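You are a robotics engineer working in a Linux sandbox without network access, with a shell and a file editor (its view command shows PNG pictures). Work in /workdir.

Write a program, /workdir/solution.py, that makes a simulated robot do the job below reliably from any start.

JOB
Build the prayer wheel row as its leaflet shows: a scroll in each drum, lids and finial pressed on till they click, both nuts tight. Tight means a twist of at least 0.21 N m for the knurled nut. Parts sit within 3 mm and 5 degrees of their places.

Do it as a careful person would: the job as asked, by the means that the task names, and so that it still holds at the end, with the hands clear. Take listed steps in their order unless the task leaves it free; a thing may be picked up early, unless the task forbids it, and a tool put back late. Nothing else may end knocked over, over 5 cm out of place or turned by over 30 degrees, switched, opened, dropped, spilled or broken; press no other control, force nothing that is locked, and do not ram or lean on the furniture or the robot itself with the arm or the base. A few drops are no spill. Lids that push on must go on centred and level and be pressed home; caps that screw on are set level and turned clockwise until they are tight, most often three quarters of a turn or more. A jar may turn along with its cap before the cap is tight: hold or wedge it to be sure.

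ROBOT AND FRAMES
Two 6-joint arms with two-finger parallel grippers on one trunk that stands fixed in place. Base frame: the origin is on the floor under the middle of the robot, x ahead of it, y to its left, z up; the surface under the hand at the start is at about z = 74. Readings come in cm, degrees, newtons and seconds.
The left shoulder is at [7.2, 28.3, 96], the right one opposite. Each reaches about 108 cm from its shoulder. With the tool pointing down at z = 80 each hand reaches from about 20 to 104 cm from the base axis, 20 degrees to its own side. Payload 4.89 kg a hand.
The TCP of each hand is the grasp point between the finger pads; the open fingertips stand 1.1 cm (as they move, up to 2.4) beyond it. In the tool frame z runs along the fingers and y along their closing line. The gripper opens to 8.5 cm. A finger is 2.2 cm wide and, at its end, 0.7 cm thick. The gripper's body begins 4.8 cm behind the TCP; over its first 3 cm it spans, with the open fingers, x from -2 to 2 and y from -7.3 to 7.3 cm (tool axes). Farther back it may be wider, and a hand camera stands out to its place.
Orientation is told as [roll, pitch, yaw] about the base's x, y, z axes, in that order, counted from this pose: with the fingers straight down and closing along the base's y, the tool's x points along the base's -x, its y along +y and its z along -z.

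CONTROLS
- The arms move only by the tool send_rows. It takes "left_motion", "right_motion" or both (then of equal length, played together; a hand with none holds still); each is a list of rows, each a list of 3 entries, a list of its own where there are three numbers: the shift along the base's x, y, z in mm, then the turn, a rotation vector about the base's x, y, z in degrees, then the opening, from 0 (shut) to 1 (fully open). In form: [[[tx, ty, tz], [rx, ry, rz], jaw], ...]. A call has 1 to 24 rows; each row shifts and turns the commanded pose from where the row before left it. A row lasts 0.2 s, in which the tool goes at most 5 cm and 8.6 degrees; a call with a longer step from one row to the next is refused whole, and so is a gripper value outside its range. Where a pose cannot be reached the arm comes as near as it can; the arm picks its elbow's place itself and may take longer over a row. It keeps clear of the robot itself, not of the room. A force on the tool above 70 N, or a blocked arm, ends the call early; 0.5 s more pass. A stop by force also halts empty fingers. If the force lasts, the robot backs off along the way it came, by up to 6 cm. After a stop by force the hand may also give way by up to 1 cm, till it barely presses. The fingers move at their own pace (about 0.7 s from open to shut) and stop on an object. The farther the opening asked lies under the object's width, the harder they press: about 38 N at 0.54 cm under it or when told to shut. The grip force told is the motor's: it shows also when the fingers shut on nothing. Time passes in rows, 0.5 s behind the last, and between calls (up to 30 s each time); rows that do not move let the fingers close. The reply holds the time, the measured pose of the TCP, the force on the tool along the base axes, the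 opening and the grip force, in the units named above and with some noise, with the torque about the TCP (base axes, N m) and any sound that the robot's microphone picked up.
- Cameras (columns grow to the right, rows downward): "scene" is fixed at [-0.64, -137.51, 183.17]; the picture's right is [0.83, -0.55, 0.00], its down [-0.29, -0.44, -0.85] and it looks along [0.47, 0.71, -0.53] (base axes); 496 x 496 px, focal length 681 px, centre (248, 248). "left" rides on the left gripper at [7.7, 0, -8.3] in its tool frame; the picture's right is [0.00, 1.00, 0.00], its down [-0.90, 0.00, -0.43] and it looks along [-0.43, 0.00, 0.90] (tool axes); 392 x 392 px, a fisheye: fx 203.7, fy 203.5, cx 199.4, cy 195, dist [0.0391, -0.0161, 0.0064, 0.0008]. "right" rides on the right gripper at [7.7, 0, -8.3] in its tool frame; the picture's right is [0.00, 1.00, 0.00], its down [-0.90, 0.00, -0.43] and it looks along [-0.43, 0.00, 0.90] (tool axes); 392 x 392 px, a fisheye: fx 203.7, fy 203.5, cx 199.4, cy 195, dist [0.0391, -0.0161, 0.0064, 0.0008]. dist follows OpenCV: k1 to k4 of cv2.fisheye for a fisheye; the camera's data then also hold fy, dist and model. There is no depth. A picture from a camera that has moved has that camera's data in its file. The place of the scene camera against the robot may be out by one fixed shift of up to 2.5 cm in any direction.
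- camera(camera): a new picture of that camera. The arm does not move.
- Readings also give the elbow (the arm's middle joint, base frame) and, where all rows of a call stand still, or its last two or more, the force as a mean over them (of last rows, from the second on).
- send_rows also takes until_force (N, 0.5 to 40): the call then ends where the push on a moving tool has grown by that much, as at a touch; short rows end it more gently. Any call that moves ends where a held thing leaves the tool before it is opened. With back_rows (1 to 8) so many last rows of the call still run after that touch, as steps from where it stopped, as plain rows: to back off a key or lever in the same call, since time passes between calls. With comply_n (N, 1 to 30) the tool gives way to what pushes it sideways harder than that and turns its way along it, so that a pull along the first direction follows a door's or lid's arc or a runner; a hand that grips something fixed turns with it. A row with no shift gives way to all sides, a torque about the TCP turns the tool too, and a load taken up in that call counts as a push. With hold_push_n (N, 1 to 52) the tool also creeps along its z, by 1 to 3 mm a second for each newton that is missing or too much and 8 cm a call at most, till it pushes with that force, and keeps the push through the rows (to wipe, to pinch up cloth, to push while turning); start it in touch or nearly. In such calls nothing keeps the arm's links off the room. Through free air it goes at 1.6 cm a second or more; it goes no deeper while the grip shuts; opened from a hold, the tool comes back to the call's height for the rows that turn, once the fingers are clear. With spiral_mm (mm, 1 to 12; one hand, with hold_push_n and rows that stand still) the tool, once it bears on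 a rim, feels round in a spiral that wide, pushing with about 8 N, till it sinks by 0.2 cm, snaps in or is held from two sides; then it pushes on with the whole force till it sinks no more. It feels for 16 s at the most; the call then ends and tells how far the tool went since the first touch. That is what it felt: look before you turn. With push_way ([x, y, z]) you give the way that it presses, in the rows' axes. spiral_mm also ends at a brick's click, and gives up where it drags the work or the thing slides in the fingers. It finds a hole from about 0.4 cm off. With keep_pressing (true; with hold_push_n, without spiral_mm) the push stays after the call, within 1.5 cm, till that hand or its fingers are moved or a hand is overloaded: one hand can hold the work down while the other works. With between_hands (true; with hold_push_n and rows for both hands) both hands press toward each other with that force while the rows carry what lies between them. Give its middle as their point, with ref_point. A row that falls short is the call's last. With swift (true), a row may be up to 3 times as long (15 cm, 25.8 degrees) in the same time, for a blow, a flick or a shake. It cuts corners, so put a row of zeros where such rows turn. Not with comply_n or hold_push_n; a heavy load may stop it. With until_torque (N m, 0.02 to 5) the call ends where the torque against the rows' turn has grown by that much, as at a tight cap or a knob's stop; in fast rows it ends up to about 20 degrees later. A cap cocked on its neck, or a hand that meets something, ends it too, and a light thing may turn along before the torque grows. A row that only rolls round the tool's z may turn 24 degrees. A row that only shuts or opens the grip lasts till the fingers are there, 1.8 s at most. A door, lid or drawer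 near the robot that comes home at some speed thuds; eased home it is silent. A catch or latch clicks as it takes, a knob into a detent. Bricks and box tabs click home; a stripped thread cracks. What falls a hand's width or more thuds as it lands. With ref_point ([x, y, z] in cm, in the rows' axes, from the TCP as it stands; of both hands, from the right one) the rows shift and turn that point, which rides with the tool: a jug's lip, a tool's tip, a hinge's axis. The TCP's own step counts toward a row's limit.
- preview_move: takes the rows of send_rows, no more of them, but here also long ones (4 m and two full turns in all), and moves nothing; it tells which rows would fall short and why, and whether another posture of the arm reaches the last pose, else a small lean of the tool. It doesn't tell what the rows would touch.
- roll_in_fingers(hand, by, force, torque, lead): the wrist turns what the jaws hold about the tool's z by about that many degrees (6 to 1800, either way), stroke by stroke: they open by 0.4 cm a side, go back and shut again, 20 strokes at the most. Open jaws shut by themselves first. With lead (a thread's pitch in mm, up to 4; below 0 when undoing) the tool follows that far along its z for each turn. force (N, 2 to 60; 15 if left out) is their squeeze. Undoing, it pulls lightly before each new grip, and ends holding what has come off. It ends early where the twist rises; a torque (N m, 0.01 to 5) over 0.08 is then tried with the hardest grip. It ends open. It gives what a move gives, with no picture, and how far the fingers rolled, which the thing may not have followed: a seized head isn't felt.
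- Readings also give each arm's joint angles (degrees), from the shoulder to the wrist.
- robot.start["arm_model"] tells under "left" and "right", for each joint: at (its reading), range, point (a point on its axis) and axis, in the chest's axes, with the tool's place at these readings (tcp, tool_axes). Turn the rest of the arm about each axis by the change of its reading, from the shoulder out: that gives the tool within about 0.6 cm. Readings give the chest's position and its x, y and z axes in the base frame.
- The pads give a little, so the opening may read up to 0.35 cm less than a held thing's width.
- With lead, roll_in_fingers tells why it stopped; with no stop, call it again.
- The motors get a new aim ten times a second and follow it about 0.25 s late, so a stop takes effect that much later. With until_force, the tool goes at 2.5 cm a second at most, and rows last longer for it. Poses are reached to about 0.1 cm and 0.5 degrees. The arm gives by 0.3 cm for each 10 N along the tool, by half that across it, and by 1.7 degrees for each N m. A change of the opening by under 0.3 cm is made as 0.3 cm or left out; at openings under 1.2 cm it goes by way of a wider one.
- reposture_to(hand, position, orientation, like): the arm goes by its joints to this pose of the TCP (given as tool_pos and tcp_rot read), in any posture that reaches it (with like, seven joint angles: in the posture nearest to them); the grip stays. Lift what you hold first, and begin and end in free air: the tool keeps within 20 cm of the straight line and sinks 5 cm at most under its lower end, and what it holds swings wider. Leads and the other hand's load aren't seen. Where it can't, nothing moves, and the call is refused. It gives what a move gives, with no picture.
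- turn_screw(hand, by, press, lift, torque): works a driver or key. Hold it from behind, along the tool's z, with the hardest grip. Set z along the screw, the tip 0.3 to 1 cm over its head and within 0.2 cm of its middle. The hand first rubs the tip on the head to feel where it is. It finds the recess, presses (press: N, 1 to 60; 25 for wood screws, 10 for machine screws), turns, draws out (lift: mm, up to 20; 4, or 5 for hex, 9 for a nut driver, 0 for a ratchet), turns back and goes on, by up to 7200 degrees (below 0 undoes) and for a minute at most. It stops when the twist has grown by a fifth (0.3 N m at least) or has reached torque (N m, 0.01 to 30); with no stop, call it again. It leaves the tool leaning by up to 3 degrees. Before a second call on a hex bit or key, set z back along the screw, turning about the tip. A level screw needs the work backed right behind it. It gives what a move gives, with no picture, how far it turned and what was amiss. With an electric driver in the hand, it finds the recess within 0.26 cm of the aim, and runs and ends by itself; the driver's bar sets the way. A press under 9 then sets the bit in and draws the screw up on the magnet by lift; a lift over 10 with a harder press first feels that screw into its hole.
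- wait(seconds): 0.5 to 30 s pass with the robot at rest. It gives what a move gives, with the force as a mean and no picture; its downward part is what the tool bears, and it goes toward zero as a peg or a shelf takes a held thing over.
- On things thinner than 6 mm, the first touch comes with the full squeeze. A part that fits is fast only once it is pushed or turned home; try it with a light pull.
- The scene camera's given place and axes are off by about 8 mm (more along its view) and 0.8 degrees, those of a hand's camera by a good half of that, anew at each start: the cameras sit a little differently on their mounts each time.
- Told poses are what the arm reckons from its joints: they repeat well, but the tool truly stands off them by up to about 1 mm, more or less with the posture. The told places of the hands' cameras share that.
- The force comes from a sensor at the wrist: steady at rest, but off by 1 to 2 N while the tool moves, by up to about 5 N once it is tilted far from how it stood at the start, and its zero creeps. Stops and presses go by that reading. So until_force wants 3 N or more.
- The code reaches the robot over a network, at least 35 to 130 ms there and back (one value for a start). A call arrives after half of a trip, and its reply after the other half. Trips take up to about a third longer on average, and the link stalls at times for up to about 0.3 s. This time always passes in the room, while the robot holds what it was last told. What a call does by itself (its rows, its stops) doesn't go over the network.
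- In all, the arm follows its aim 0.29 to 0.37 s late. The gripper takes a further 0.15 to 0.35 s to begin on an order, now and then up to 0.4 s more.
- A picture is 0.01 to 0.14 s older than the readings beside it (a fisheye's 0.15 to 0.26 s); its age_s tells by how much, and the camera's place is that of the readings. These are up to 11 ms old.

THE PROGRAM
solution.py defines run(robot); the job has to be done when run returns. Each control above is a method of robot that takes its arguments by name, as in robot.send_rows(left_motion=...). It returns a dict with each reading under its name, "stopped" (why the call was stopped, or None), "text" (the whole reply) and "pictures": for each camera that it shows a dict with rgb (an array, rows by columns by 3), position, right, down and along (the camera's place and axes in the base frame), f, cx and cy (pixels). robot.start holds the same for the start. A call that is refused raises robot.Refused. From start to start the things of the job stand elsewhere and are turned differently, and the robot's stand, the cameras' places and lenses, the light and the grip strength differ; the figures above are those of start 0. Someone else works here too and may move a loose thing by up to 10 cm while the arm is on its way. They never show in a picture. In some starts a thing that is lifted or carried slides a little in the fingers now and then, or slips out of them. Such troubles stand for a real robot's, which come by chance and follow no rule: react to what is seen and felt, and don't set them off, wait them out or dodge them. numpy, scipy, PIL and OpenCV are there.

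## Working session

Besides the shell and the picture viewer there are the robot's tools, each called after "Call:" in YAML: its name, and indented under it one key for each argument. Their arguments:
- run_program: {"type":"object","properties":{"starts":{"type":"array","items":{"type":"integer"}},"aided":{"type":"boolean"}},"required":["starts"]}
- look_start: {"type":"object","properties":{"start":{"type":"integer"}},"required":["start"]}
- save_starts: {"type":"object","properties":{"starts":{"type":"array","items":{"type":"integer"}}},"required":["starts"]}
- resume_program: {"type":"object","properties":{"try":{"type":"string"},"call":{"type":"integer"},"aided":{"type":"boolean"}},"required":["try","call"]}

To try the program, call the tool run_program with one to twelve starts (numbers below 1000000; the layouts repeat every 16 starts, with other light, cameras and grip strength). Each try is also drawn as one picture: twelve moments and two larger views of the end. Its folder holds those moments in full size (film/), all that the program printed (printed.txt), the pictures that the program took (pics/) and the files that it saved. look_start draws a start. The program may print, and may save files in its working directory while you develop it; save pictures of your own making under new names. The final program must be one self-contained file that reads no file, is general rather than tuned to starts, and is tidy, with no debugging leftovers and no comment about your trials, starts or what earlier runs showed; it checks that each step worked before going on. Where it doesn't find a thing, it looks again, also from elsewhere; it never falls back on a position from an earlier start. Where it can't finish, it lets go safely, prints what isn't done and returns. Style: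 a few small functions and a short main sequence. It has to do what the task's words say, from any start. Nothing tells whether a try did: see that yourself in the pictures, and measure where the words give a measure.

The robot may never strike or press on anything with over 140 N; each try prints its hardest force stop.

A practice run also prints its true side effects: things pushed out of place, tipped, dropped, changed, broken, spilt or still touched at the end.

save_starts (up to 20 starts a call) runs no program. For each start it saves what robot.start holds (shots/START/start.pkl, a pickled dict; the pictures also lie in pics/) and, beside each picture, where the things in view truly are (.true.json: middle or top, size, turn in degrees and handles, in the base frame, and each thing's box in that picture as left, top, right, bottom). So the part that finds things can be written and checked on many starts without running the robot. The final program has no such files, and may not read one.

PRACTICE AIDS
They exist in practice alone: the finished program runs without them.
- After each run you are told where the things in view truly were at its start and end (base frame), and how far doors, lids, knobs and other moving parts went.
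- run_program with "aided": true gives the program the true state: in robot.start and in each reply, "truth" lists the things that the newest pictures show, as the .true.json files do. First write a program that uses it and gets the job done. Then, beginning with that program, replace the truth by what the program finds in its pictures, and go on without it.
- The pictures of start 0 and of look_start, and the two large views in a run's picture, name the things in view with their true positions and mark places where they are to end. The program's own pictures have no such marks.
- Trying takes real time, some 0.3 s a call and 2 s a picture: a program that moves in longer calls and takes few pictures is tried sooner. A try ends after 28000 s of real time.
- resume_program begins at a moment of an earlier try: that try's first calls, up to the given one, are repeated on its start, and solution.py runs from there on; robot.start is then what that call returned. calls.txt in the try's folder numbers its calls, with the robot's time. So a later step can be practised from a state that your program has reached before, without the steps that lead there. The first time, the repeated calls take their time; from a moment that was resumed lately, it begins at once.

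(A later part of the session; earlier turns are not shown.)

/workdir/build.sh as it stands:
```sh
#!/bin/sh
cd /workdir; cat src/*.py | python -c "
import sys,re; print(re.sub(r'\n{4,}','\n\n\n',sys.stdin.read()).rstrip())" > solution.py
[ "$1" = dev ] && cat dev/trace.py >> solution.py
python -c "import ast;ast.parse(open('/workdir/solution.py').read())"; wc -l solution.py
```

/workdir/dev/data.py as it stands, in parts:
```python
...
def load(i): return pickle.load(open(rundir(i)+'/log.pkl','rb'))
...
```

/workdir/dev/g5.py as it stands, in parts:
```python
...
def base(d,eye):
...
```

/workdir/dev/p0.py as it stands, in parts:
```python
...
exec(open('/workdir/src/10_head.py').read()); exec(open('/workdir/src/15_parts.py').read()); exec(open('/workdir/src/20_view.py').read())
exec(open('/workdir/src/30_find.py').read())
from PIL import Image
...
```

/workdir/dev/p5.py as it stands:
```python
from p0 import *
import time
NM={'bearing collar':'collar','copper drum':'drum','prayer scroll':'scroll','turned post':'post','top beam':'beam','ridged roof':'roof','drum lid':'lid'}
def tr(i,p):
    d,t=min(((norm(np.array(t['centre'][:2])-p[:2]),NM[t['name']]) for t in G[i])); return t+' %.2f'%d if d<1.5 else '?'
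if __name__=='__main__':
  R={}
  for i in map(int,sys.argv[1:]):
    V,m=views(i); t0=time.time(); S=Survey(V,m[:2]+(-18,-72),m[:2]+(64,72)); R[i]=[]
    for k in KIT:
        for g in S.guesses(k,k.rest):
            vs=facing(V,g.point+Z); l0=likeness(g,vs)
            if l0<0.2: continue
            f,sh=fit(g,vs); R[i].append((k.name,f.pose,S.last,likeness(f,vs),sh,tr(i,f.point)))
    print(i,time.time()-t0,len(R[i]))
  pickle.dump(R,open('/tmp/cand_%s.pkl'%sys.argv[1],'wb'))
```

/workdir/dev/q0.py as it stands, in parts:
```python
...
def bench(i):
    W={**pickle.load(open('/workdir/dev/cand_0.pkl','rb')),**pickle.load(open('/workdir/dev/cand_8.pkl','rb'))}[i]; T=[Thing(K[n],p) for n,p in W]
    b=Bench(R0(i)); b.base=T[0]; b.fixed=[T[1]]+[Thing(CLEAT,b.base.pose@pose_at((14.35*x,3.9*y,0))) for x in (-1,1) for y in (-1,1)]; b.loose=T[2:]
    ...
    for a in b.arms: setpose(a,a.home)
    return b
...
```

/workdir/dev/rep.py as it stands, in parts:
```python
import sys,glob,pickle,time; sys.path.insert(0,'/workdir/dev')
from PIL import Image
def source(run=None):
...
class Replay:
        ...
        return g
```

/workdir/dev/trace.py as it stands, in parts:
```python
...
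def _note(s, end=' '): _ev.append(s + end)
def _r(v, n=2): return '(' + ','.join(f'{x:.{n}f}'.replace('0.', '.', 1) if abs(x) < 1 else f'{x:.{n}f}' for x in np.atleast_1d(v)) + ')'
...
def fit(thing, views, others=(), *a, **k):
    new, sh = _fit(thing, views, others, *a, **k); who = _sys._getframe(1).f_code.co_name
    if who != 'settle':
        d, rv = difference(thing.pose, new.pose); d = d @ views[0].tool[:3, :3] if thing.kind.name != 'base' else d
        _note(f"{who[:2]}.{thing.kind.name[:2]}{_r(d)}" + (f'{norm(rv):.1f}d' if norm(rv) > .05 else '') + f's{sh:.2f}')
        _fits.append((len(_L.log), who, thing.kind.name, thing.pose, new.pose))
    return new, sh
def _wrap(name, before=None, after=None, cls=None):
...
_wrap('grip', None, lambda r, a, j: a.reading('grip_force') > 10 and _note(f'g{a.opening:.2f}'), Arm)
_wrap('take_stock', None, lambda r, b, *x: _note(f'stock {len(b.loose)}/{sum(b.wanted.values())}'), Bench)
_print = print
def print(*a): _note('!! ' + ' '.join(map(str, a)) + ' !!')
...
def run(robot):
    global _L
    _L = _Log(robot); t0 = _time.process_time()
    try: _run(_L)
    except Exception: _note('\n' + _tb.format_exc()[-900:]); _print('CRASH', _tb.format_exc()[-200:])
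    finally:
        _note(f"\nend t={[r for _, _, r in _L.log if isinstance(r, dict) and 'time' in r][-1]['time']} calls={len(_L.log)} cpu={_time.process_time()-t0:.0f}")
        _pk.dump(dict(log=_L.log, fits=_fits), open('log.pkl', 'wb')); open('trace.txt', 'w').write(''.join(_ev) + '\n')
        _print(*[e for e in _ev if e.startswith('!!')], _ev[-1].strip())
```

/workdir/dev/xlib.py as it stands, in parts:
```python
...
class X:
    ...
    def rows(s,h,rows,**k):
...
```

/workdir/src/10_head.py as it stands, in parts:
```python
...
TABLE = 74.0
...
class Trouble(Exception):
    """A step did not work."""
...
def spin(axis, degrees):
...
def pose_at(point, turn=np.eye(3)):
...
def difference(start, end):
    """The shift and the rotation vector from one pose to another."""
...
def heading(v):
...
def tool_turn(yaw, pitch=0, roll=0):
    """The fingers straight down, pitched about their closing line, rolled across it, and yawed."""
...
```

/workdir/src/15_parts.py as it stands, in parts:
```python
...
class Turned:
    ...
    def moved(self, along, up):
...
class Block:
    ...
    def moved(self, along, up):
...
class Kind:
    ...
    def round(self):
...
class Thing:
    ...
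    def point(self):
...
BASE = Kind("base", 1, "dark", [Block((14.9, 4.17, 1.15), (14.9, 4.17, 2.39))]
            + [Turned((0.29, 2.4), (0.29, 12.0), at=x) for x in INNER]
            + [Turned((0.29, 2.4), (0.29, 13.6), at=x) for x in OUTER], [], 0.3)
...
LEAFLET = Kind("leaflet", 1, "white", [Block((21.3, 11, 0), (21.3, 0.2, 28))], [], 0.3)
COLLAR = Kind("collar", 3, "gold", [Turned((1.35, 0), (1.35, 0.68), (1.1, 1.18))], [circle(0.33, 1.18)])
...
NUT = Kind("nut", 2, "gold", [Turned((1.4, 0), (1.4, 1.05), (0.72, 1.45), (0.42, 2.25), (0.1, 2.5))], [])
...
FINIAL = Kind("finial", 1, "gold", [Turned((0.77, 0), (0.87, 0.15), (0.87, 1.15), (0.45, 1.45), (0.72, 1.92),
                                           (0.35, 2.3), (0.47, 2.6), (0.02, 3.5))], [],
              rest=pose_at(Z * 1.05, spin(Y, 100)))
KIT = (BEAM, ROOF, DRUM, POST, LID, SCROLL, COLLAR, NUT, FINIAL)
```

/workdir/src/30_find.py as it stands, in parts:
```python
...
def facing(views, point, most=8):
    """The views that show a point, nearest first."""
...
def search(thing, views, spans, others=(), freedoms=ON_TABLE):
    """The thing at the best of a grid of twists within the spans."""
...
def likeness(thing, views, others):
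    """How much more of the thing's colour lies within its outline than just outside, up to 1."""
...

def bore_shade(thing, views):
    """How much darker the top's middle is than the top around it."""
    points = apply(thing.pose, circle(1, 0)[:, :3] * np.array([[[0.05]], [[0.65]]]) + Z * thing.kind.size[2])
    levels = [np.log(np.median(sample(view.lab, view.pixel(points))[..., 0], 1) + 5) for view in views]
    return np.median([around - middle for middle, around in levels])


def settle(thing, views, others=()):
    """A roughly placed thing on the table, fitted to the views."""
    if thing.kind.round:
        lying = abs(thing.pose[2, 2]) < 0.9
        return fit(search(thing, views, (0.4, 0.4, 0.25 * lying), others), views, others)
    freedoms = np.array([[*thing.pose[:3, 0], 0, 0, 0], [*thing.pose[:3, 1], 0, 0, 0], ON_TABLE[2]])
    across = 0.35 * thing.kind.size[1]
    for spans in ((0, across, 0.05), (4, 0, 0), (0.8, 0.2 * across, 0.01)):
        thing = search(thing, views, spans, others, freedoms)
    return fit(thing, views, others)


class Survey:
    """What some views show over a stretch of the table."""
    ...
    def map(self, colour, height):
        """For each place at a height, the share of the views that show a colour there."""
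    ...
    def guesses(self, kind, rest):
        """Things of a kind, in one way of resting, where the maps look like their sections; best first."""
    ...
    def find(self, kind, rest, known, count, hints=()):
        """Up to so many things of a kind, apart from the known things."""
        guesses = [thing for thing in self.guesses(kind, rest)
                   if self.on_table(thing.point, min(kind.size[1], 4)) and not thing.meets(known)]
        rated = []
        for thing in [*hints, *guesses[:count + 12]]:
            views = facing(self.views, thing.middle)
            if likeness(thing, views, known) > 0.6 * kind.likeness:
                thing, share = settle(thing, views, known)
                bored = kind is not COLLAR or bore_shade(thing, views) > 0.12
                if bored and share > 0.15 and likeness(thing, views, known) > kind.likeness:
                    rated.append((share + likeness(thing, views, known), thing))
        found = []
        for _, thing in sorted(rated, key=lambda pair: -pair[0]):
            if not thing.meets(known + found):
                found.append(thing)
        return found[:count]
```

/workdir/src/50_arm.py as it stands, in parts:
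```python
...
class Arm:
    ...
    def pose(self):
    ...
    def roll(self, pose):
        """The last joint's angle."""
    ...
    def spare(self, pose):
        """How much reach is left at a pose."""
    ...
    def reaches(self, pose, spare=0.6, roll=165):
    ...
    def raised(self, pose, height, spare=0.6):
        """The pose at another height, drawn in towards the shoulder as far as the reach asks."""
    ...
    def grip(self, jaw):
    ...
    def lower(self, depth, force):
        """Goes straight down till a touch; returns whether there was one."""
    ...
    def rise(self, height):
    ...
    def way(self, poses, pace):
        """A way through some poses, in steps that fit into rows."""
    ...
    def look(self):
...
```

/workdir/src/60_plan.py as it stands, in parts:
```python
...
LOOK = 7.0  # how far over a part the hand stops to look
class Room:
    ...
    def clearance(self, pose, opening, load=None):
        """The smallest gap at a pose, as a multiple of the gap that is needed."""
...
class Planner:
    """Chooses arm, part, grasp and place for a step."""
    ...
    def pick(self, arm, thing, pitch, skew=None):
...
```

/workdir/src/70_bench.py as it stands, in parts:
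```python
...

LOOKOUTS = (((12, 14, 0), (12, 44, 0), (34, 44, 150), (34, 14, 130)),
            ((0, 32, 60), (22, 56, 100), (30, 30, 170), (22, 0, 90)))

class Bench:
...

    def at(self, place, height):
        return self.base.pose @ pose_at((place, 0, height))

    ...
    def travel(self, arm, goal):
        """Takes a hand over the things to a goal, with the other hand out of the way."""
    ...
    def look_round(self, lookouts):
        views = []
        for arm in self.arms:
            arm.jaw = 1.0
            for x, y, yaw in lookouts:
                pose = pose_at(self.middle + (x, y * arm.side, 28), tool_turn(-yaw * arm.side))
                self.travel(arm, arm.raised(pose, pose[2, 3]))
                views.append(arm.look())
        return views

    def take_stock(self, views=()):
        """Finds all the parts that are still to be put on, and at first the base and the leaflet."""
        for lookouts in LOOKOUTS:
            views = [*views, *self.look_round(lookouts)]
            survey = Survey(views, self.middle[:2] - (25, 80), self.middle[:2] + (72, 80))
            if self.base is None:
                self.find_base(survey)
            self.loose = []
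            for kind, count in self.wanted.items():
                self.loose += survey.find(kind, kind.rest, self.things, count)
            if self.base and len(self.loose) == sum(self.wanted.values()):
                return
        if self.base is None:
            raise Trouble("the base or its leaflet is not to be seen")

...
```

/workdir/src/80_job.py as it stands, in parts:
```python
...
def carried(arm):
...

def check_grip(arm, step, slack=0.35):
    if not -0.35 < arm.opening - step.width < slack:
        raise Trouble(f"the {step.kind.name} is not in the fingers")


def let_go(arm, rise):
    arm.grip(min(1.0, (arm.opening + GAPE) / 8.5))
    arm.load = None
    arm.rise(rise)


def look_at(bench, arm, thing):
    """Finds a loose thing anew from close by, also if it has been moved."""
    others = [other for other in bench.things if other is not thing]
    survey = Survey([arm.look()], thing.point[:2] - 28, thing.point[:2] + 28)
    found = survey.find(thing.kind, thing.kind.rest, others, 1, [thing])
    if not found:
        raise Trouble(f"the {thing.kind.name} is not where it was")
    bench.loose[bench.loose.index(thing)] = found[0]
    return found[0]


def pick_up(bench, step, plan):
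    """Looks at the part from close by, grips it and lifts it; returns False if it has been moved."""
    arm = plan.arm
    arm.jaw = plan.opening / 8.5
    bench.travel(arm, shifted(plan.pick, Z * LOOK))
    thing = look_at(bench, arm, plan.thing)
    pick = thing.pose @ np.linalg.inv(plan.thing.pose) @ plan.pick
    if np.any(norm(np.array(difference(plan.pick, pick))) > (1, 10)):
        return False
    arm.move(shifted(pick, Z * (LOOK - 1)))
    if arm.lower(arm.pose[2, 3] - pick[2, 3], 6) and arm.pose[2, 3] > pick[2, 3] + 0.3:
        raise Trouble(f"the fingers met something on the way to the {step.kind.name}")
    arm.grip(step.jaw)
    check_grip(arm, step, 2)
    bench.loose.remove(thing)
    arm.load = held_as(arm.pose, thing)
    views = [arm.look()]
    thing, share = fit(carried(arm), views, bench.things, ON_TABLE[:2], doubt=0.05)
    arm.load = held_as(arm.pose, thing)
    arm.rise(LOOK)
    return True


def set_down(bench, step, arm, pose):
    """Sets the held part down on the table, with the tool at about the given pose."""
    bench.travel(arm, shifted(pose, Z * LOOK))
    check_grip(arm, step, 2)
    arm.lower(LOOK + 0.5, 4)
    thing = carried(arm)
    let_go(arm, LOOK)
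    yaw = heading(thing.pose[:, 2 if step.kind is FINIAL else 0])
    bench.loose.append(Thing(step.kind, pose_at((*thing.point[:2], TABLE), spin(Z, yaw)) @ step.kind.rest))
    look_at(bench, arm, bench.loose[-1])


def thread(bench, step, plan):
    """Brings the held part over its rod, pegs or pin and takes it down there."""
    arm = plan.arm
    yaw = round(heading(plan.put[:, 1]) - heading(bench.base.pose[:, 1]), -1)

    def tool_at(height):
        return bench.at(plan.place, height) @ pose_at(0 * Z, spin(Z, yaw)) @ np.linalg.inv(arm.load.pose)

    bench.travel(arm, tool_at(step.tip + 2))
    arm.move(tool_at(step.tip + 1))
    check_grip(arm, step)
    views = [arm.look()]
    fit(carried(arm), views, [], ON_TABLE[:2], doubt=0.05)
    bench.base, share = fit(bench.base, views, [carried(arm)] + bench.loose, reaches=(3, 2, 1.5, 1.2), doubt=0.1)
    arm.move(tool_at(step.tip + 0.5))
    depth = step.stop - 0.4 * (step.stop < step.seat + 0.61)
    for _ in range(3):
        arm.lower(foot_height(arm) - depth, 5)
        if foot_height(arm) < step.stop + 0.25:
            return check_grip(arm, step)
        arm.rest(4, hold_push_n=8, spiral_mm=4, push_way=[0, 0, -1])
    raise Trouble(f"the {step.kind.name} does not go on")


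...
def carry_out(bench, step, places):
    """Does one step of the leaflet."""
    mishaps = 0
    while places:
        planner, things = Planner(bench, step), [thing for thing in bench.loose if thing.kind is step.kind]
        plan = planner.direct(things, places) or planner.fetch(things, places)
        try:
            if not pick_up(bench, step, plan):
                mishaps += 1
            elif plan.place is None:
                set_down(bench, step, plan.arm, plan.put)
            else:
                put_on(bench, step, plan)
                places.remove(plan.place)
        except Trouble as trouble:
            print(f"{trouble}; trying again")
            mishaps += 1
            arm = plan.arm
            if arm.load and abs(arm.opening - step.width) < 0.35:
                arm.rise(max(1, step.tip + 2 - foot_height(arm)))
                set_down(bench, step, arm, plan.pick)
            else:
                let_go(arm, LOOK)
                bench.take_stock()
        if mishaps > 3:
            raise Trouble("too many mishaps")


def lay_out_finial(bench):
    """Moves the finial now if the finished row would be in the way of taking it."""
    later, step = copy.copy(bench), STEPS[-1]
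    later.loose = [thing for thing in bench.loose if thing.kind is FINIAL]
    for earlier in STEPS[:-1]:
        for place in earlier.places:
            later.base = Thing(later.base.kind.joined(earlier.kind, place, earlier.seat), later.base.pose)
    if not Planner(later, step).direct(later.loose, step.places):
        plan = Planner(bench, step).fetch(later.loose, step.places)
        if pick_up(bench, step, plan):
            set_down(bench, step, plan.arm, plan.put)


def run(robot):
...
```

View /tmp/a.png

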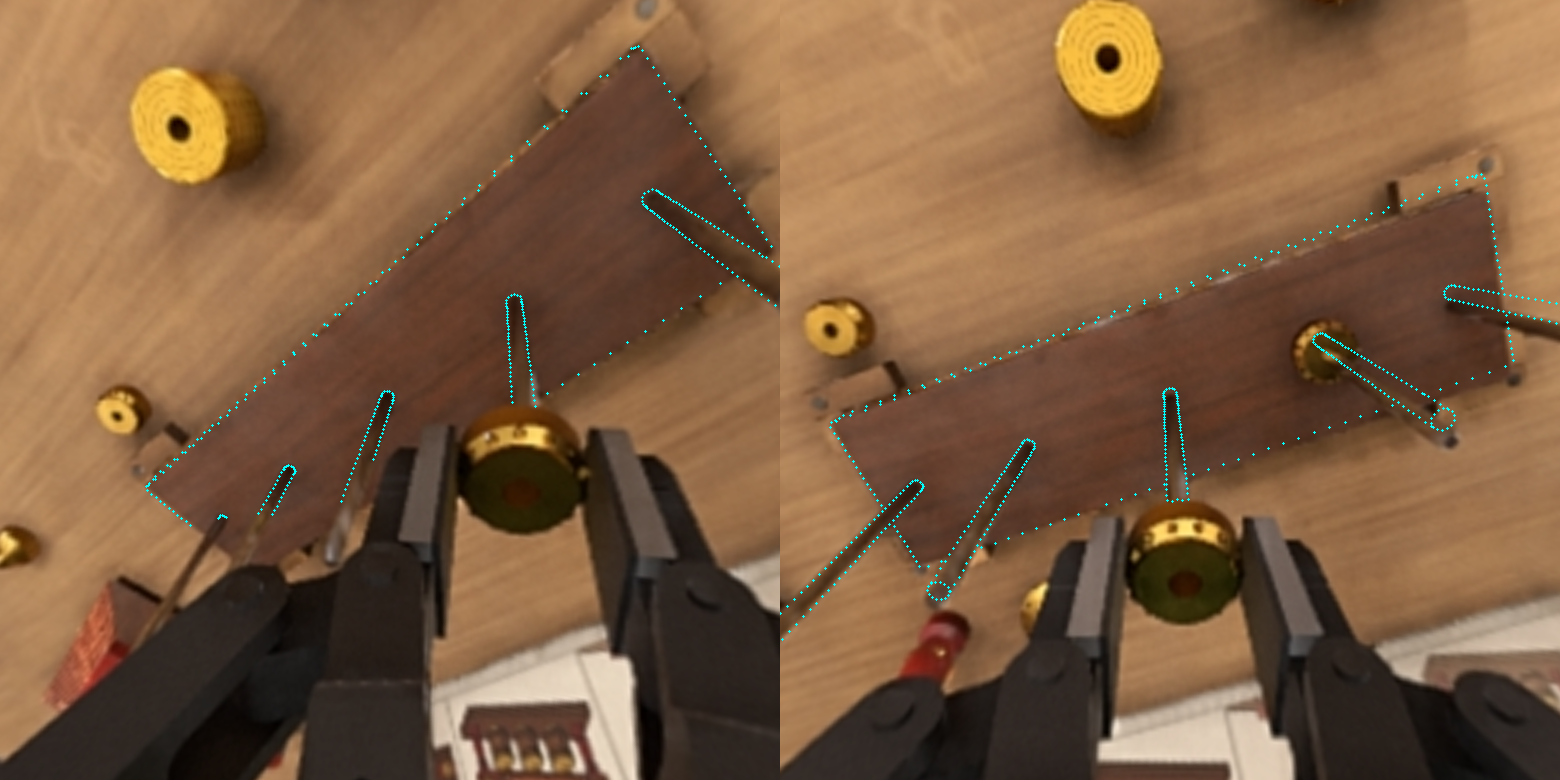

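```bash
cd /workdir; python - <<'E'
def sub(f,a,b,n=1):
    s=open(f).read(); assert a in s,(f,a); open(f,'w').write(s.replace(a,b,n))
f='src/30_find.py'
sub(f,"(0.8, 0.2 * across, 0.01)):","(0.6, 0.4 * across, 0.04), (0.3, 0.25, 0.015)):")
sub(f,"""        for thing in [*hints, *guesses[:count + 12]]:
            views = facing(self.views, thing.middle)
            if likeness(thing, views, known) > 0.6 * kind.likeness:
                thing, share = settle(thing, views, known)
                bored = kind is not COLLAR or bore_shade(thing, views) > 0.12
""","""        for guess in [*hints, *guesses[:count + 12]]:
            views = facing(self.views, guess.middle)
            if likeness(guess, views, known) > 0.6 * kind.likeness:
                thing, share = settle(guess, views, known)
                bored = kind is not COLLAR or hints or bore_shade(thing, views) > 0.12
""")
f='src/80_job.py'
sub(f,"""    bench.base, share = fit(bench.base, views, [carried(arm)] + bench.loose, reaches=(3, 2, 1.5, 1.2), doubt=0.1)
""","""    others = [carried(arm)] + bench.loose
    bench.base, share = fit(search(bench.base, views, (0.4, 0.4, 0.02), others), views, others)
""")
f='dev/trace.py'
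sub(f,"d, rv = difference(thing.pose, new.pose);","thing = _B.base if thing.kind.name == 'base' else thing; d, rv = difference(thing.pose, new.pose);")
sub(f,"_wrap('take_stock', None, lambda r, b, *x: _note(f'stock {len(b.loose)}/{sum(b.wanted.values())}'), Bench)","_wrap('take_stock', lambda b, *x: globals().update(_B=b), lambda r, b, *x: _note(f'stock {len(b.loose)}/{sum(b.wanted.values())} base {_r(b.base.point[:2])} {heading(b.base.pose[:,0]):.1f}'), Bench)")
sub(f,"fits=_fits)","fits=_fits, mounts={a.name: a.mount for a in _B.arms})")
E
cat > /tmp/g.py <<'E'
import sys; sys.path.insert(0,'/workdir/dev')
from p6 import *
for i in map(int,sys.argv[1:]):
    V,m=views(i); out=[]
    for d in (0,0.1):
        S=Survey(V,m[:2]+(-25+d,-80+d),m[:2]+(72,80)); b=S.find(BASE,BASE.rest,[],1)[0]; out+=[b.point[:2].round(2),round(heading(b.pose[:,0]),1)]
    print(i,*out)
E
cd dev; export OMP_NUM_THREADS=1; (python /tmp/g.py 0 1 2 3 4 5 6 7 > /tmp/o1 2>&1 & python /tmp/g.py 8 9 10 11 12 13 14 15 > /tmp/o2 2>&1; wait); cat /tmp/o1 /tmp/o2; ../build.sh dev
```

```text
0 [82.92 -2.14] 89.8 [82.92 -2.15] 89.8
1 [82.93  8.17] 90.1 [82.93  8.17] 90.1
2 [82.96  8.19] 90.2 [82.96  8.19] 90.2
3 [82.98 -2.08] 89.9 [82.98 -2.08] 89.9
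4 [82.99 -7.19] 89.7 [83.  -7.2] 89.8
5 [82.99  7.95] 89.8 [82.99  7.95] 89.8
6 [ 82.91 -12.16] 90.0 [ 82.91 -12.16] 90.0
7 [83.1   3.03] 90.0 [83.1   3.03] 90.0
8 [82.89 -1.99] 89.9 [82.89 -1.99] 89.9
9 [ 82.94 -11.84] 90.0 [ 82.94 -11.84] 90.0
10 [ 83.   -12.03] 90.0 [ 83.01 -12.02] 90.0
11 [83.03  8.09] 90.1 [83.03  8.09] 90.1
12 [82.91 -1.91] 89.9 [82.91 -1.91] 89.9
13 [82.94  3.08] 90.1 [82.94  3.08] 90.1
14 [83.01  7.98] 90.1 [83.01  7.98] 90.1
15 [ 68.12 -46.92] 90.3 [ 68.12 -46.92] 90.3
1247 solution.py
```

Call:
run_program:
  starts: [0]
  aided: true

```text
start 0: the program ran to its end; ended at 213 s after 86 calls; force stops 0; side effects: none; picture: runs/016_start0/film.png
truly, at the start (base frame, cm): bearing collar middle [83.1, 22.3, 74.6], turned 90.0 degrees; copper drum middle [67.7, 10.0, 76.6], turned -173.0 degrees; prayer scroll middle [70.1, 0.2, 75.9], turned 171.0 degrees; bearing collar middle [57.3, 16.8, 74.6], turned 70.0 degrees; copper drum middle [56.5, 32.0, 76.6], turned -101.0 degrees; prayer scroll middle [87.9, 32.5, 75.9], turned -80.0 degrees; bearing collar middle [75.1, -15.4, 74.6], turned -49.0 degrees; copper drum middle [80.8, 37.0, 76.6], turned 82.0 degrees; prayer scroll middle [91.0, 41.5, 75.9], turned 57.0 degrees; turned post middle [111.9, -32.3, 78.5], turned 88.0 degrees; turned post middle [92.8, -19.1, 78.5], turned -159.0 degrees; top beam middle [55.1, -8.7, 75.1], turned 125.0 degrees; ridged roof middle [87.8, -37.3, 76.2], turned -76.0 degrees; drum lid middle [93.9, -11.9, 75.4], turned 76.0 degrees; drum lid middle [97.6, 30.1, 75.4], turned -1.0 degrees; drum lid middle [101.9, 21.8, 75.4], turned -168.0 degrees
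truly, at the end (base frame, cm): bearing collar middle [83.1, 22.3, 74.6], turned 90.0 degrees; copper drum middle [67.7, 10.0, 76.6], turned -173.0 degrees; prayer scroll middle [70.1, 0.2, 75.9], turned 171.0 degrees; bearing collar middle [51.6, 20.9, 74.6], turned 74.0 degrees; copper drum middle [56.5, 32.0, 76.6], turned -101.0 degrees; prayer scroll middle [87.9, 32.5, 75.9], turned -80.0 degrees; bearing collar middle [75.1, -15.4, 74.6], turned -49.0 degrees; copper drum middle [80.8, 37.0, 76.6], turned 82.0 degrees; prayer scroll middle [91.0, 41.5, 75.9], turned 57.0 degrees; turned post middle [111.9, -32.3, 78.5], turned 88.0 degrees; turned post middle [92.8, -19.1, 78.5], turned -159.0 degrees; top beam middle [55.1, -8.7, 75.1], turned 125.0 degrees; ridged roof middle [87.8, -37.3, 76.2], turned -76.0 degrees; drum lid middle [93.9, -11.9, 75.4], turned 76.0 degrees; drum lid middle [97.6, 30.1, 75.4], turned -1.0 degrees; drum lid middle [101.9, 21.8, 75.4], turned -168.0 degrees
CRASH   ~~~~~~~~~~~~~~~~~~~~^^^^^^^^^^^^^^^^^^^^^^^^^^^^^
  File "solution.py", line 816, in route
    raise Trouble("there is no free way for the arm")
<run_path>.Trouble: there is no free way for the arm

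!! the collar is not in the fingers; trying again !!  end t=212.8 calls=87 cpu=25
```

```bash
cd /workdir; cat $(ls -d runs/* | tail -1)/trace.txt
```

```text
stock 19/19 base (82.93,-2.15) 89.7 
#51 collar l lean0 (57,17)->7.0 look(.05,-.01) g0.00 !! the collar is not in the fingers; trying again !! 
~~~~^^^^
  File "solution.py", line 1184, in run
    carry_out(bench, step, list(step.places))
    ~~~~~~~~~^^^^^^^^^^^^^^^^^^^^^^^^^^^^^^^^
  File "solution.py", line 1157, in carry_out
    bench.take_stock()
    ~~~~~~~~~~~~~~~~^^
  File "solution.py", line 1208, in g
    r = f(*a, **k)
  File "solution.py", line 959, in take_stock
    views = [*views, *self.look_round(lookouts)]
                      ~~~~~~~~~~~~~~~^^^^^^^^^^
  File "solution.py", line 952, in look_round
    self.travel(arm, arm.raised(pose, pose[2, 3]))
    ~~~~~~~~~~~^^^^^^^^^^^^^^^^^^^^^^^^^^^^^^^^^^^
  File "solution.py", line 944, in travel
    arm.move(*self.room(arm).route(goal, arm.opening, arm.load))
              ~~~~~~~~~~~~~~~~~~~~^^^^^^^^^^^^^^^^^^^^^^^^^^^^^
  File "solution.py", line 816, in route
    raise Trouble("there is no free way for the arm")
<run_path>.Trouble: there is no free way for the arm
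 
end t=212.8 calls=87 cpu=25 
```

```bash
cd /workdir/dev; export OMP_NUM_THREADS=1; cat > /tmp/g.py <<'E'
import sys; sys.path.insert(0,'/workdir/dev')
from rep import *
exec(source())
R=Replay('016_start0')
try: run(R)
except Trouble as e:
    tb=sys.exc_info()[2]
    while tb.tb_next: tb=tb.tb_next
    L=tb.tb_frame.f_locals; a=L['arm']; print(a.name,a.pose.round(2),L['goal'].round(2),[round(r[0],2) for r in L['routes']])
    for p in a.way(L['routes'][0][1],3.5): print(p[:3,3].round(1),round(a.roll(p)),round(a.spare(p),2),round(L['self'].clearance(p,8.5),1))
E
python /tmp/g.py
```

```text
the collar is not in the fingers; trying again
left [[ 1.8000e-01  9.8000e-01  0.0000e+00  8.2660e+01]
 [ 9.8000e-01 -1.8000e-01  0.0000e+00  5.8920e+01]
 [ 1.0000e-02  0.0000e+00 -1.0000e+00  1.0202e+02]
 [ 0.0000e+00  0.0000e+00  0.0000e+00  1.0000e+00]] [[  0.98   0.17   0.    90.74]
 [  0.17  -0.98   0.    32.87]
 [  0.     0.    -1.   102.  ]
 [  0.     0.     0.     1.  ]] [0, 0, 0, 0, 0, 0, 0, 0, 0]
[ 82.7  58.9 102. ] 122 7.98 40.1
[ 83.5  56.3 102. ] 127 7.71 40.1
[ 84.3  53.7 102. ] 132 7.35 40.1
[ 85.1  51.1 102. ] 137 6.91 40.1
[ 85.9  48.5 102. ] 142 6.39 40.1
[ 86.7  45.9 102. ] 148 5.78 40.1
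[ 87.5  43.3 102. ] 153 5.09 40.1
[ 88.3  40.7 102. ] 158 4.33 40.1
[ 89.1  38.1 102. ] 163 3.48 40.1
[ 89.9  35.5 102. ] 168 2.57 40.1
[ 90.7  32.9 102. ] 173 1.58 40.1
[ 90.7  32.9 102. ] 173 1.59 40.1
```

```bash
cd /workdir/dev; export OMP_NUM_THREADS=1; cat > /tmp/g.py <<'E'
import sys; sys.path.insert(0,'/workdir/dev')
from p6 import *
K={k.name:k for k in KIT+(BASE,LEAFLET)}
C={**pickle.load(open('cand_0.pkl','rb')),**pickle.load(open('cand_8.pkl','rb'))}
for i in range(16):
    V,m=views(i); W=[Thing(K[n],p) for n,p in C[i]]; out=[]
    for t in W:
        if t.kind in (COLLAR,NUT):
            o=[w for w in W if w is not t]; vs=facing(V,t.middle); r=[]
            for k in (COLLAR,NUT):
                f,sh=settle(Thing(k,t.pose),vs,o); r+=[sh,likeness(f,vs,o)]
                if k is COLLAR: b=bore_shade(f,vs)
            out.append(f"{t.kind.name[0]} {100*(r[0]-r[2]):3.0f} {100*(r[1]-r[3]):3.0f} {100*b:3.0f}")
    print(i,' | '.join(out))
E
python /tmp/g.py
```

```text
0 c  25   9  14 | c  18   9  41 | c  17  24  88 | n  -5   3 -12 | n  -3  -3 -29
1 c  19  14  66 | c  18   9  40 | c  12   9  29 | n  -9  -8 -48 | n  -6  -5  -5
2 c  21   9  64 | c  21   7  99 | c  13   8  76 | n  -2  -2 -20 | n  -1  -5 -14
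3 c  22  10  57 | c  18  10  63 | c  17   9 104 | n  -2   1 -36 | n  -2  -7  -8
4 c  19  28 147 | c  20  10  64 | c  15  11  27 | n  -4  -4  -0 | n  -3  -1 -20
5 c  24   9 100 | c  17   8 107 | c  18   8  88 | n  -9  -3 -17 | n  -6  -2 -11
6 c  17  24  94 | c  13  20  64 | c  22   9  46 | n  -6  -7  -8 | n  -8  -3 -12
7 c  21  22 105 | c  23   8  82 | c  16  25  91 | n  -5  -8 -31 | n  -3  -3 -21
8 c  20  10  70 | c  19  11  54 | c  16   9  53 | n  -6   5 -30 | n  -7  -2 -13
9 c  23   9  79 | c  22  15  80 | c  19   9 101 | n  -3  -8 -30 | n  -3 -13   4
10 c  18   9  94 | c  20  10  61 | c  18   8  65 | n  -9  -6 -17 | n  -7 -13   1
11 c  25  15 109 | c  19  27 134 | c  23   9  89 | n  -7  -6 -26 | n  -5  -5 -13
12 c  19   9  84 | c  19   9  38 | c  17  14  64 | n  -8   0  -5 | n   0  -4  -2
13 c  15   9  66 | c  14  21  54 | c  11  15  32 | n  -8  -5  -3 | n  -1  -9  -2
14 c  21  10  51 | c  20  16  64 | c  16  23 114 | n  -2  -2  -8 | n  -5  -1 -21
15 c  20  19 104 | c  19   9  85 | c  18  11  50 | n  -5  -5  -1 | n  -6 -11 -14
```

```bash
cd /workdir; python - <<'E'
import re
def sub(f,a,b,n=1):
    s=open(f).read(); assert a in s,(f,a); open(f,'w').write(s.replace(a,b,n))
f='src/30_find.py'
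s=open(f).read(); i=s.index('def bore_shade'); j=s.index('def settle'); open(f,'w').write(s[:i]+s[j:])
sub(f,"""                bored = kind is not COLLAR or hints or bore_shade(thing, views) > 0.12
                if bored and share > 0.15 and likeness(thing, views, known) > kind.likeness:
""","""                as_nut = settle(Thing(NUT, thing.pose), views, known)[1] if kind is COLLAR and not hints else 0
                if share > max(0.15, as_nut + 0.05) and likeness(thing, views, known) > kind.likeness:
""")
f='src/70_bench.py'
sub(f,"((0, 32, 60), (22, 56, 100), (30, 30, 170), (22, 0, 90)))","((0, 32, 60), (22, 56, 100), (30, 30, 40), (22, 0, 90)))")
sub(f,"(34, 44, 150)","(34, 44, 140)")
sub(f,"""                pose = pose_at(self.middle + (x, y * arm.side, 28), tool_turn(-yaw * arm.side))
                self.travel(arm, arm.raised(pose, pose[2, 3]))
                views.append(arm.look())
""","""                pose = arm.raised(pose_at(self.middle + (x, y * arm.side, 0), tool_turn(-yaw * arm.side)), TABLE + 28)
                if arm.reaches(pose, 0):
                    self.travel(arm, pose)
                    views.append(arm.look())
""")
sub(f,"""            self.loose = []
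            for kind, count in self.wanted.items():
                self.loose += survey.find(kind, kind.rest, self.things, count)
            if self.base and len(self.loose) == sum(self.wanted.values()):
                return
""","""            for kind in filter(self.missing, KIT):
                self.loose += survey.find(kind, kind.rest, self.things, self.missing(kind))
            if self.base and not any(map(self.missing, KIT)):
                return
""")
sub(f,"""    def at(self""","""    def parts(self, kind):
        return [thing for thing in self.loose if thing.kind is kind]

    def missing(self, kind):
        return self.wanted[kind] - len(self.parts(kind))

    def at(self""")
sub(f,"Finds all the parts that are still to be put on, and at first the base and the leaflet.","Finds the parts that are missing, and at first the base and the leaflet.")
f='src/80_job.py'
sub(f,"""    others = [other for other in bench.things if other is not thing]
    survey = Survey([arm.look()], thing.point[:2] - 28, thing.point[:2] + 28)
    found = survey.find(thing.kind, thing.kind.rest, others, 1, [thing])
    if not found:
        raise Trouble(f"the {thing.kind.name} is not where it was")
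    bench.loose[bench.loose.index(thing)] = found[0]
    return found[0]
""","""    bench.loose = [other for other in bench.loose if other is not thing]
    survey = Survey([arm.look()], thing.point[:2] - 28, thing.point[:2] + 28)
    found = survey.find(thing.kind, thing.kind.rest, bench.things, 1, [thing])
    if not found:
        raise Trouble(f"the {thing.kind.name} is not where it was")
    bench.loose += found
    return found[0]
""")
sub(f,"""    if arm.lower(arm.pose[2, 3] - pick[2, 3], 6) and arm.pose[2, 3] > pick[2, 3] + 0.3:
        raise Trouble(f"the fingers met something on the way to the {step.kind.name}")
    arm.grip(step.jaw)
    check_grip(arm, step, 2)
""","""    arm.lower(arm.pose[2, 3] - pick[2, 3], 6)
    if arm.pose[2, 3] < pick[2, 3] + 0.3:
        arm.grip(step.jaw)
    if arm.jaw != step.jaw or not holds(arm, step, 2):
        arm.grip(plan.opening / 8.5)
        arm.rise(LOOK)
        look_at(bench, arm, thing)
        return False
""")
sub(f,"returns False if it has been moved.","returns False if it has been moved.")
sub(f,"""def check_grip(arm, step, slack=0.35):
    if not -0.35 < arm.opening - step.width < slack:
""","""def holds(arm, step, slack=0.35):
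    return -0.35 < arm.opening - step.width < slack


def check_grip(arm, step, slack=0.35):
    if not holds(arm, step, slack):
""")
sub(f,"""    bench.loose.append(Thing(step.kind, pose_at((*thing.point[:2], TABLE), spin(Z, yaw)) @ step.kind.rest))
    look_at(bench, arm, bench.loose[-1])
""","""    look_at(bench, arm, Thing(step.kind, pose_at((*thing.point[:2], TABLE), spin(Z, yaw)) @ step.kind.rest))
""")
sub(f,"planner, things = Planner(bench, step), [thing for thing in bench.loose if thing.kind is step.kind]","planner, things = Planner(bench, step), bench.parts(step.kind)")
sub(f,"[thing for thing in bench.loose if thing.kind is FINIAL]","bench.parts(FINIAL)")
sub(f,"""            if arm.load and abs(arm.opening - step.width) < 0.35:""","""            if arm.load and holds(arm, step):""")
sub(f,"""                let_go(arm, LOOK)
                bench.take_stock()""","""                arm.load = None
                bench.take_stock()""")
sub(f,"if mishaps > 3:","if mishaps > 5:")
E
./build.sh dev
```

```text
1253 solution.py
```

Call:
run_program:
  starts: [0]
  aided: true

```text
start 0: the program ran to its end; ended at 1166 s after 428 calls; force stops 0; side effects: none; picture: runs/017_start0/film.png
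truly, at the start (base frame, cm): bearing collar middle [83.1, 22.3, 74.6], turned 90.0 degrees; copper drum middle [67.7, 10.0, 76.6], turned -173.0 degrees; prayer scroll middle [70.1, 0.2, 75.9], turned 171.0 degrees; bearing collar middle [57.3, 16.8, 74.6], turned 70.0 degrees; copper drum middle [56.5, 32.0, 76.6], turned -101.0 degrees; prayer scroll middle [87.9, 32.5, 75.9], turned -80.0 degrees; bearing collar middle [75.1, -15.4, 74.6], turned -49.0 degrees; copper drum middle [80.8, 37.0, 76.6], turned 82.0 degrees; prayer scroll middle [91.0, 41.5, 75.9], turned 57.0 degrees; turned post middle [111.9, -32.3, 78.5], turned 88.0 degrees; turned post middle [92.8, -19.1, 78.5], turned -159.0 degrees; top beam middle [55.1, -8.7, 75.1], turned 125.0 degrees; ridged roof middle [87.8, -37.3, 76.2], turned -76.0 degrees; drum lid middle [93.9, -11.9, 75.4], turned 76.0 degrees; drum lid middle [97.6, 30.1, 75.4], turned -1.0 degrees; drum lid middle [101.9, 21.8, 75.4], turned -168.0 degrees
truly, at the end (base frame, cm): copper drum middle [83.0, -9.1, 80.2], turned -162.0 degrees; copper drum middle [83.0, 4.9, 80.2], turned -143.0 degrees; copper drum middle [83.0, -2.1, 80.2], turned 33.0 degrees; prayer scroll middle [83.1, -2.1, 80.1], turned 27.0 degrees; turned post middle [111.9, -32.3, 78.5], turned 88.0 degrees; turned post middle [92.8, -19.1, 78.5], turned -159.0 degrees; top beam middle [55.1, -8.7, 75.1], turned 125.0 degrees; ridged roof middle [87.8, -37.3, 76.2], turned -76.0 degrees; drum lid middle [83.0, -9.1, 83.6], turned 44.0 degrees; drum lid middle [83.0, 4.9, 83.6], turned -21.0 degrees; drum lid middle [101.7, 22.1, 75.4], turned -168.0 degrees; knurled nut middle [76.3, -32.0, 75.2], turned 116.0 degrees; knurled nut middle [107.0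, -48.6, 75.2], turned 2.0 degrees; roof finial middle [74.9, -43.3, 74.7], turned -176.0 degrees; prayer wheel leaflet middle [112.2, -5.4, 87.3], turned -90.0 degrees; axle plank middle [83.0, -2.1, 81.0], turned -90.0 degrees
CRASH (bench, step, list(step.places))
    ~~~~~~~~~^^^^^^^^^^^^^^^^^^^^^^^^^^^^^^^^
  File "solution.py", line 1165, in carry_out
    raise Trouble("too many mishaps")
<run_path>.Trouble: too many mishaps

!! the left arm was stopped on its way: None; trying again !!  !! the lid does not go on; trying again !!  !! the lid does not go on; trying again !!  !! the lid does not go on; trying again !!  !! the lid does not go on; trying again !!  !! the lid does not go on; trying again !!  end t=1166.0 calls=429 cpu=36
```

```bash
cd /workdir; cat $(ls -d runs/* | tail -1)/trace.txt
```

```text
stock 19/19 base (82.94,-2.14) 89.8 
#51 collar l lean0 (57,17)->7.0 look(-.00,.01) g2.75 pi.co(-.02,.08,.00)s0.31 th.co(-.01,.00,-.00)s0.35 th.ba(-.02,.17,.00)0.2ds0.30 v6.28 
#70 collar l lean0 (83,22)->0 look(.02,.07) g2.79 pi.co(.04,.10,.00)s0.35 th.co(.01,.04,-.00)s0.39 th.ba(-.03,-.02,.00)s0.36 v6.21 
#86 collar r lean8 (75,-16)->-7.0 look(.02,.03) g2.79 pi.co(.04,-.02,-.01)s0.41 th.co(.06,-.01,-.01)s0.34 th.ba(.10,-.06,.00)s0.28 v6.18 
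#105 drum l lean0 (57,32)->7.0 look(-.15,-.05) g4.95 pi.dr(-.02,.10,.00)s0.38 th.dr(.06,.01,-.00)s0.39 th.ba(-.06,.10,.00)0.2ds0.28 T3.63 
#123 drum r lean0 (68,10)->-7.0 look(-.04,-.12) g4.99 pi.dr(.02,-.05,-.00)s0.31 th.dr(.01,-.04,.00)s0.32 th.ba(.10,-.12,.00)s0.27 T3.58 
#142 drum l lean0 (81,37)->0 look(-.05,.02) g4.93 pi.dr(-.00,.08,.00)s0.36 th.dr(.00,-.00,-.00)s0.40 th.ba(-.07,.12,.00)0.2ds0.33 v3.59 
#161 scroll r lean0 (70,-0)->-7.0 look(.00,.11) g3.56 pi.sc(.02,-.04,-.00)s0.32 th.sc(.01,-.05,-.00)s0.43 th.ba(.09,-.18,.00)0.1ds0.26 v6.73 
#180 scroll l lean0 (88,32)->7.0 look(-.01,.06) g3.67 pi.sc(-.02,.07,-.00)s0.33 th.sc(.02,.04,.00)s0.39 th.ba(-.11,.19,.00)s0.30 v6.62 
#199 scroll l lean0 (91,41)->0 look(-.01,.06) g3.72 pi.sc(-.00,.09,.00)s0.30 th.sc(.02,.04,-.00)s0.38 th.ba(-.02,-.01,.00)0.1ds0.34 v6.43 
#215 lid l lean8 (97,30)->7.0 look(.03,.05) g1.87 pi.li(-.01,.10,.00)s0.38 th.li(-.04,.03,.01)s0.41 th.ba(-.00,.02,.00)s0.28 T8.33 g1.87 push20@86.60 push35@86.13 <snap> !! the left arm was stopped on its way: None; trying again !! stock 9/10 base (82.93,-1.93) 90.0 
#277 lid r lean8 (94,-12)->-7.0 look(.08,.05) g1.76 pi.li(.01,-.04,-.00)s0.42 th.li(-.10,-.06,.01)s0.42 th.ba(.12,-.17,.00)0.1ds0.28 T11.38 SPIRAL(-.20,-.11,.02) <stopped in row 4 (right hand): it sank and bears again, or is held from two sides; the com> v8.29 g1.72 push20@86.40 <snap> 
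#301 lid l lean24 (102,22)->7.0 look(.01,.08) g1.72 pi.li(-.05,.08,.02)s0.28 th.li(-.02,.10,.01)s0.37 th.ba(-.15,.06,.00)0.1ds0.30 T10.39 SPIRAL(-.18,-.09,.00) <stopped in row 4 (left hand): it sank and bears again, or is held from two sides; the comm> T10.42 SPIRAL(-.04,.14,-.03) T10.37 SPIRAL(.31,-.04,.00) <stopped in row 4 (left hand): it sank and bears again, or is held from two sides; the comm> !! the lid does not go on; trying again !! T0.01 look(-.07,.09) 
#329 lid l lean24 (102,22)->7.0 look(.00,-.02) g1.72 pi.li(.03,.07,-.01)s0.35 th.li(-.05,.06,.02)s0.38 th.ba(.07,.04,.00)0.1ds0.31 T10.42 SPIRAL(-.11,-.02,-.02) T10.42 SPIRAL(-.32,.05,.03) T10.40 SPIRAL(.17,-.02,-.03) !! the lid does not go on; trying again !! T0.01 look(-.00,.05) 
#354 lid l lean16 (102,22)->7.0 look(.01,.02) g1.72 pi.li(.04,.05,-.01)s0.38 th.li(-.07,.06,.02)s0.38 th.ba(-.08,-.06,.00)0.5ds0.29 T10.41 SPIRAL(-.12,.14,-.01) T10.40 SPIRAL(.31,-.07,.02) <stopped in row 4 (left hand): it sank and bears again, or is held from two sides; the comm> T10.43 SPIRAL(-.44,-.07,.01) !! the lid does not go on; trying again !! T-0.02 look(.05,.03) 
#379 lid l lean16 (102,22)->7.0 look(.00,.02) g1.72 pi.li(-.00,.07,.00)s0.35 th.li(.09,.05,-.03)s0.24 th.ba(.00,.01,.00)0.1ds0.30 T10.62 SPIRAL(.04,-.02,-.04) T10.58 SPIRAL(.12,.06,-.01) T10.59 SPIRAL(-.21,-.15,-.01) !! the lid does not go on; trying again !! T0.14 look(-.08,.08) 
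#404 lid l lean16 (102,22)->7.0 look(-.02,-.02) g1.72 pi.li(.01,.03,-.00)s0.34 th.li(-.03,.07,.01)s0.32 th.ba(.02,.01,.00)0.1ds0.31 T10.39 SPIRAL(-.12,.04,-.01) T10.39 SPIRAL(.14,-.12,-.01) T10.34 SPIRAL(-.15,.06,-.01) !! the lid does not go on; trying again !! T0.58 look(-.18,.08) 
Traceback (most recent call last):
  File "solution.py", line 1248, in run
    try: _run(_L)
         ~~~~^^^^
  File "solution.py", line 1190, in run
    carry_out(bench, step, list(step.places))
    ~~~~~~~~~^^^^^^^^^^^^^^^^^^^^^^^^^^^^^^^^
  File "solution.py", line 1165, in carry_out
    raise Trouble("too many mishaps")
<run_path>.Trouble: too many mishaps
 
end t=1166.0 calls=429 cpu=36 
```

```bash
cd /workdir; ls -l --time-style=full-iso runs/017_start0/pics/*.png | awk '{print substr($7,1,8),$9}' | sed 's/runs.*pics.//' | awk 'NR%8==0' | tr '\n' ' '; ls -ld --time-style=full-iso runs/013* runs/017*/* | awk '{print substr($7,1,8),$9}' | tr '\n' ' '; cd dev; cat > show.py <<'E'
import pickle,sys,numpy as np
L=pickle.load(open(f'/workdir/runs/{sys.argv[1]}/log.pkl','rb'))['log']
for i in range(int(sys.argv[2]),int(sys.argv[3])):
    n,k,r=L[i]
    if n=='camera': print(i,'camera',k['camera']); continue
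    h=k.get('hand') or ('left' if 'left_motion' in k else 'right'); rows=k.get(h+'_motion',[])
    print(i,h[0],len(rows),np.round(np.sum([x[0] for x in rows],0)/10,2),round(rows[-1][2],2) if rows else '',{a:b for a,b in k.items() if 'motion' not in a},'->',r['time'],r[h+'_tool_pos'],r[h+'_tcp_rot'],'F',r.get(h+'_mean force',r[h+'_ft_force']),r[h+'_opening'],r.get('heard',''),(r['stopped'] or '')[-60:])
E
python show.py 017_start0 224 242
```

```text
00:00:00 015_left.png 00:00:00 043_left.png 00:00:00 071_left.png 00:00:00 124_right.png 00:00:00 184_left.png 00:00:00 238_left.png 00:00:00 284_left.png 00:00:00 307_left.png 00:00:00 331_right.png 00:00:00 402_left.png 00:00:00 456_left.png 09:22:32 runs/013_start10 09:22:10 runs/013_start11 09:21:52 runs/013_start12 09:22:30 runs/013_start13 09:22:27 runs/013_start2 09:22:15 runs/013_start3 09:22:10 runs/013_start4 09:22:16 runs/013_start5 09:22:27 runs/013_start6 09:21:57 runs/013_start7 09:21:53 runs/013_start8 09:21:53 runs/013_start9 00:00:00 runs/017_start0/calls.txt 10:49:42 runs/017_start0/film 00:00:00 runs/017_start0/film.png 10:49:17 runs/017_start0/log.pkl 10:49:17 runs/017_start0/pics 10:49:17 runs/017_start0/printed.txt 10:18:10 runs/017_start0/solution.py 10:49:17 runs/017_start0/trace.txt 224 l 3 [ 0.05 -0.03 -0.98] 0 {} -> 536.6 [82.93, 5.04, 91.51] [0.0, -7.4, -20.0] F [-0.38, -0.37, -1.13] 1.87  
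225 camera left
226 l 3 [-0.02  0.04 -0.54] 0 {} -> 538.2 [82.86, 5.08, 90.99] [0.0, -7.4, -20.0] F [-0.11, -0.56, -0.83] 1.87  
227 l 20 [ 0.    0.   -4.62] 0 {'until_force': 5} -> 542.9 [82.95, 5.05, 86.6] [0.1, -7.4, -20.0] F [-0.8, -0.4, 0.6] 1.87  ose now lies on the row's line, as far along as the tool got
228 l 3 [0. 0. 0.] 0.37 {} -> 544.6 [82.95, 5.05, 86.6] [0.1, -7.4, -20.0] F [-0.34, -0.79, 0.07] 3.17  
229 l 6 [0.   0.   5.87] 0.37 {} -> 546.5 [82.92, 5.06, 92.45] [0.1, -7.4, -20.0] F [-0.18, -0.49, -0.36] 3.17  
230 l 5 [0.01 0.01 1.1 ] 0.36 {} -> 548.3 [82.94, 5.07, 93.54] [0.2, -0.1, -20.0] F [-0.72, -0.35, -0.46] 3.17  
231 l 3 [-0.01 -0.   -2.99] 0.36 {} -> 549.6 [82.91, 5.05, 90.54] [-0.3, 0.0, -20.0] F [0.16, -0.6, -0.78] 3.17  
232 l 17 [ 0.    0.   -3.99] 0.36 {'until_force': 6} -> 553.7 [82.94, 5.02, 86.53] [-0.3, 0.0, -20.0] F [-0.3, -0.8, -0.5] 3.17  
233 l 3 [0. 0. 0.] 0 {} -> 555.4 [82.94, 5.02, 86.63] [-0.4, 0.0, -20.0] F [0.08, -0.8, -0.43] 1.87  
234 l 8 [0. 0. 0.] 0 {'hold_push_n': 20} -> 557.7 [82.99, 5.01, 86.6] [-0.3, -0.5, -20.0] F [-0.87, -0.38, 17.11] 1.87  
235 l 8 [0. 0. 0.] 0 {'hold_push_n': 35} -> 560.1 [83.01, 5.04, 86.13] [-0.2, -0.7, -20.0] F [-4.68, 0.9, 31.1] 1.87 snap 
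236 l 3 [0. 0. 0.] 0.37 {} -> 562.9 [83.0, 5.03, 86.14] [-0.1, -0.7, -20.0] F [-0.4, -0.4, -0.34] 3.17  
237 l 7 [0. 0. 7.] 0.37 {} -> 565.0 [82.93, 5.08, 91.03] [-0.5, 0.0, -20.0] F [-0.36, -0.77, -0.45] 3.17  
238 l 12 [-10.2   11.79  10.97] 1.0 {} -> 568.1 [72.72, 16.9, 102.03] [0.1, 0.2, -0.2] F [-0.01, -0.67, -0.79] 8.51  
239 camera left
240 l 13 [ 2.000e-02  2.997e+01 -3.000e-02] 1.0 {} -> 571.5 [72.7, 46.84, 102.0] [0.1, -0.2, 0.2] F [-0.28, -0.76, -0.67] 8.51  
241 camera left
```

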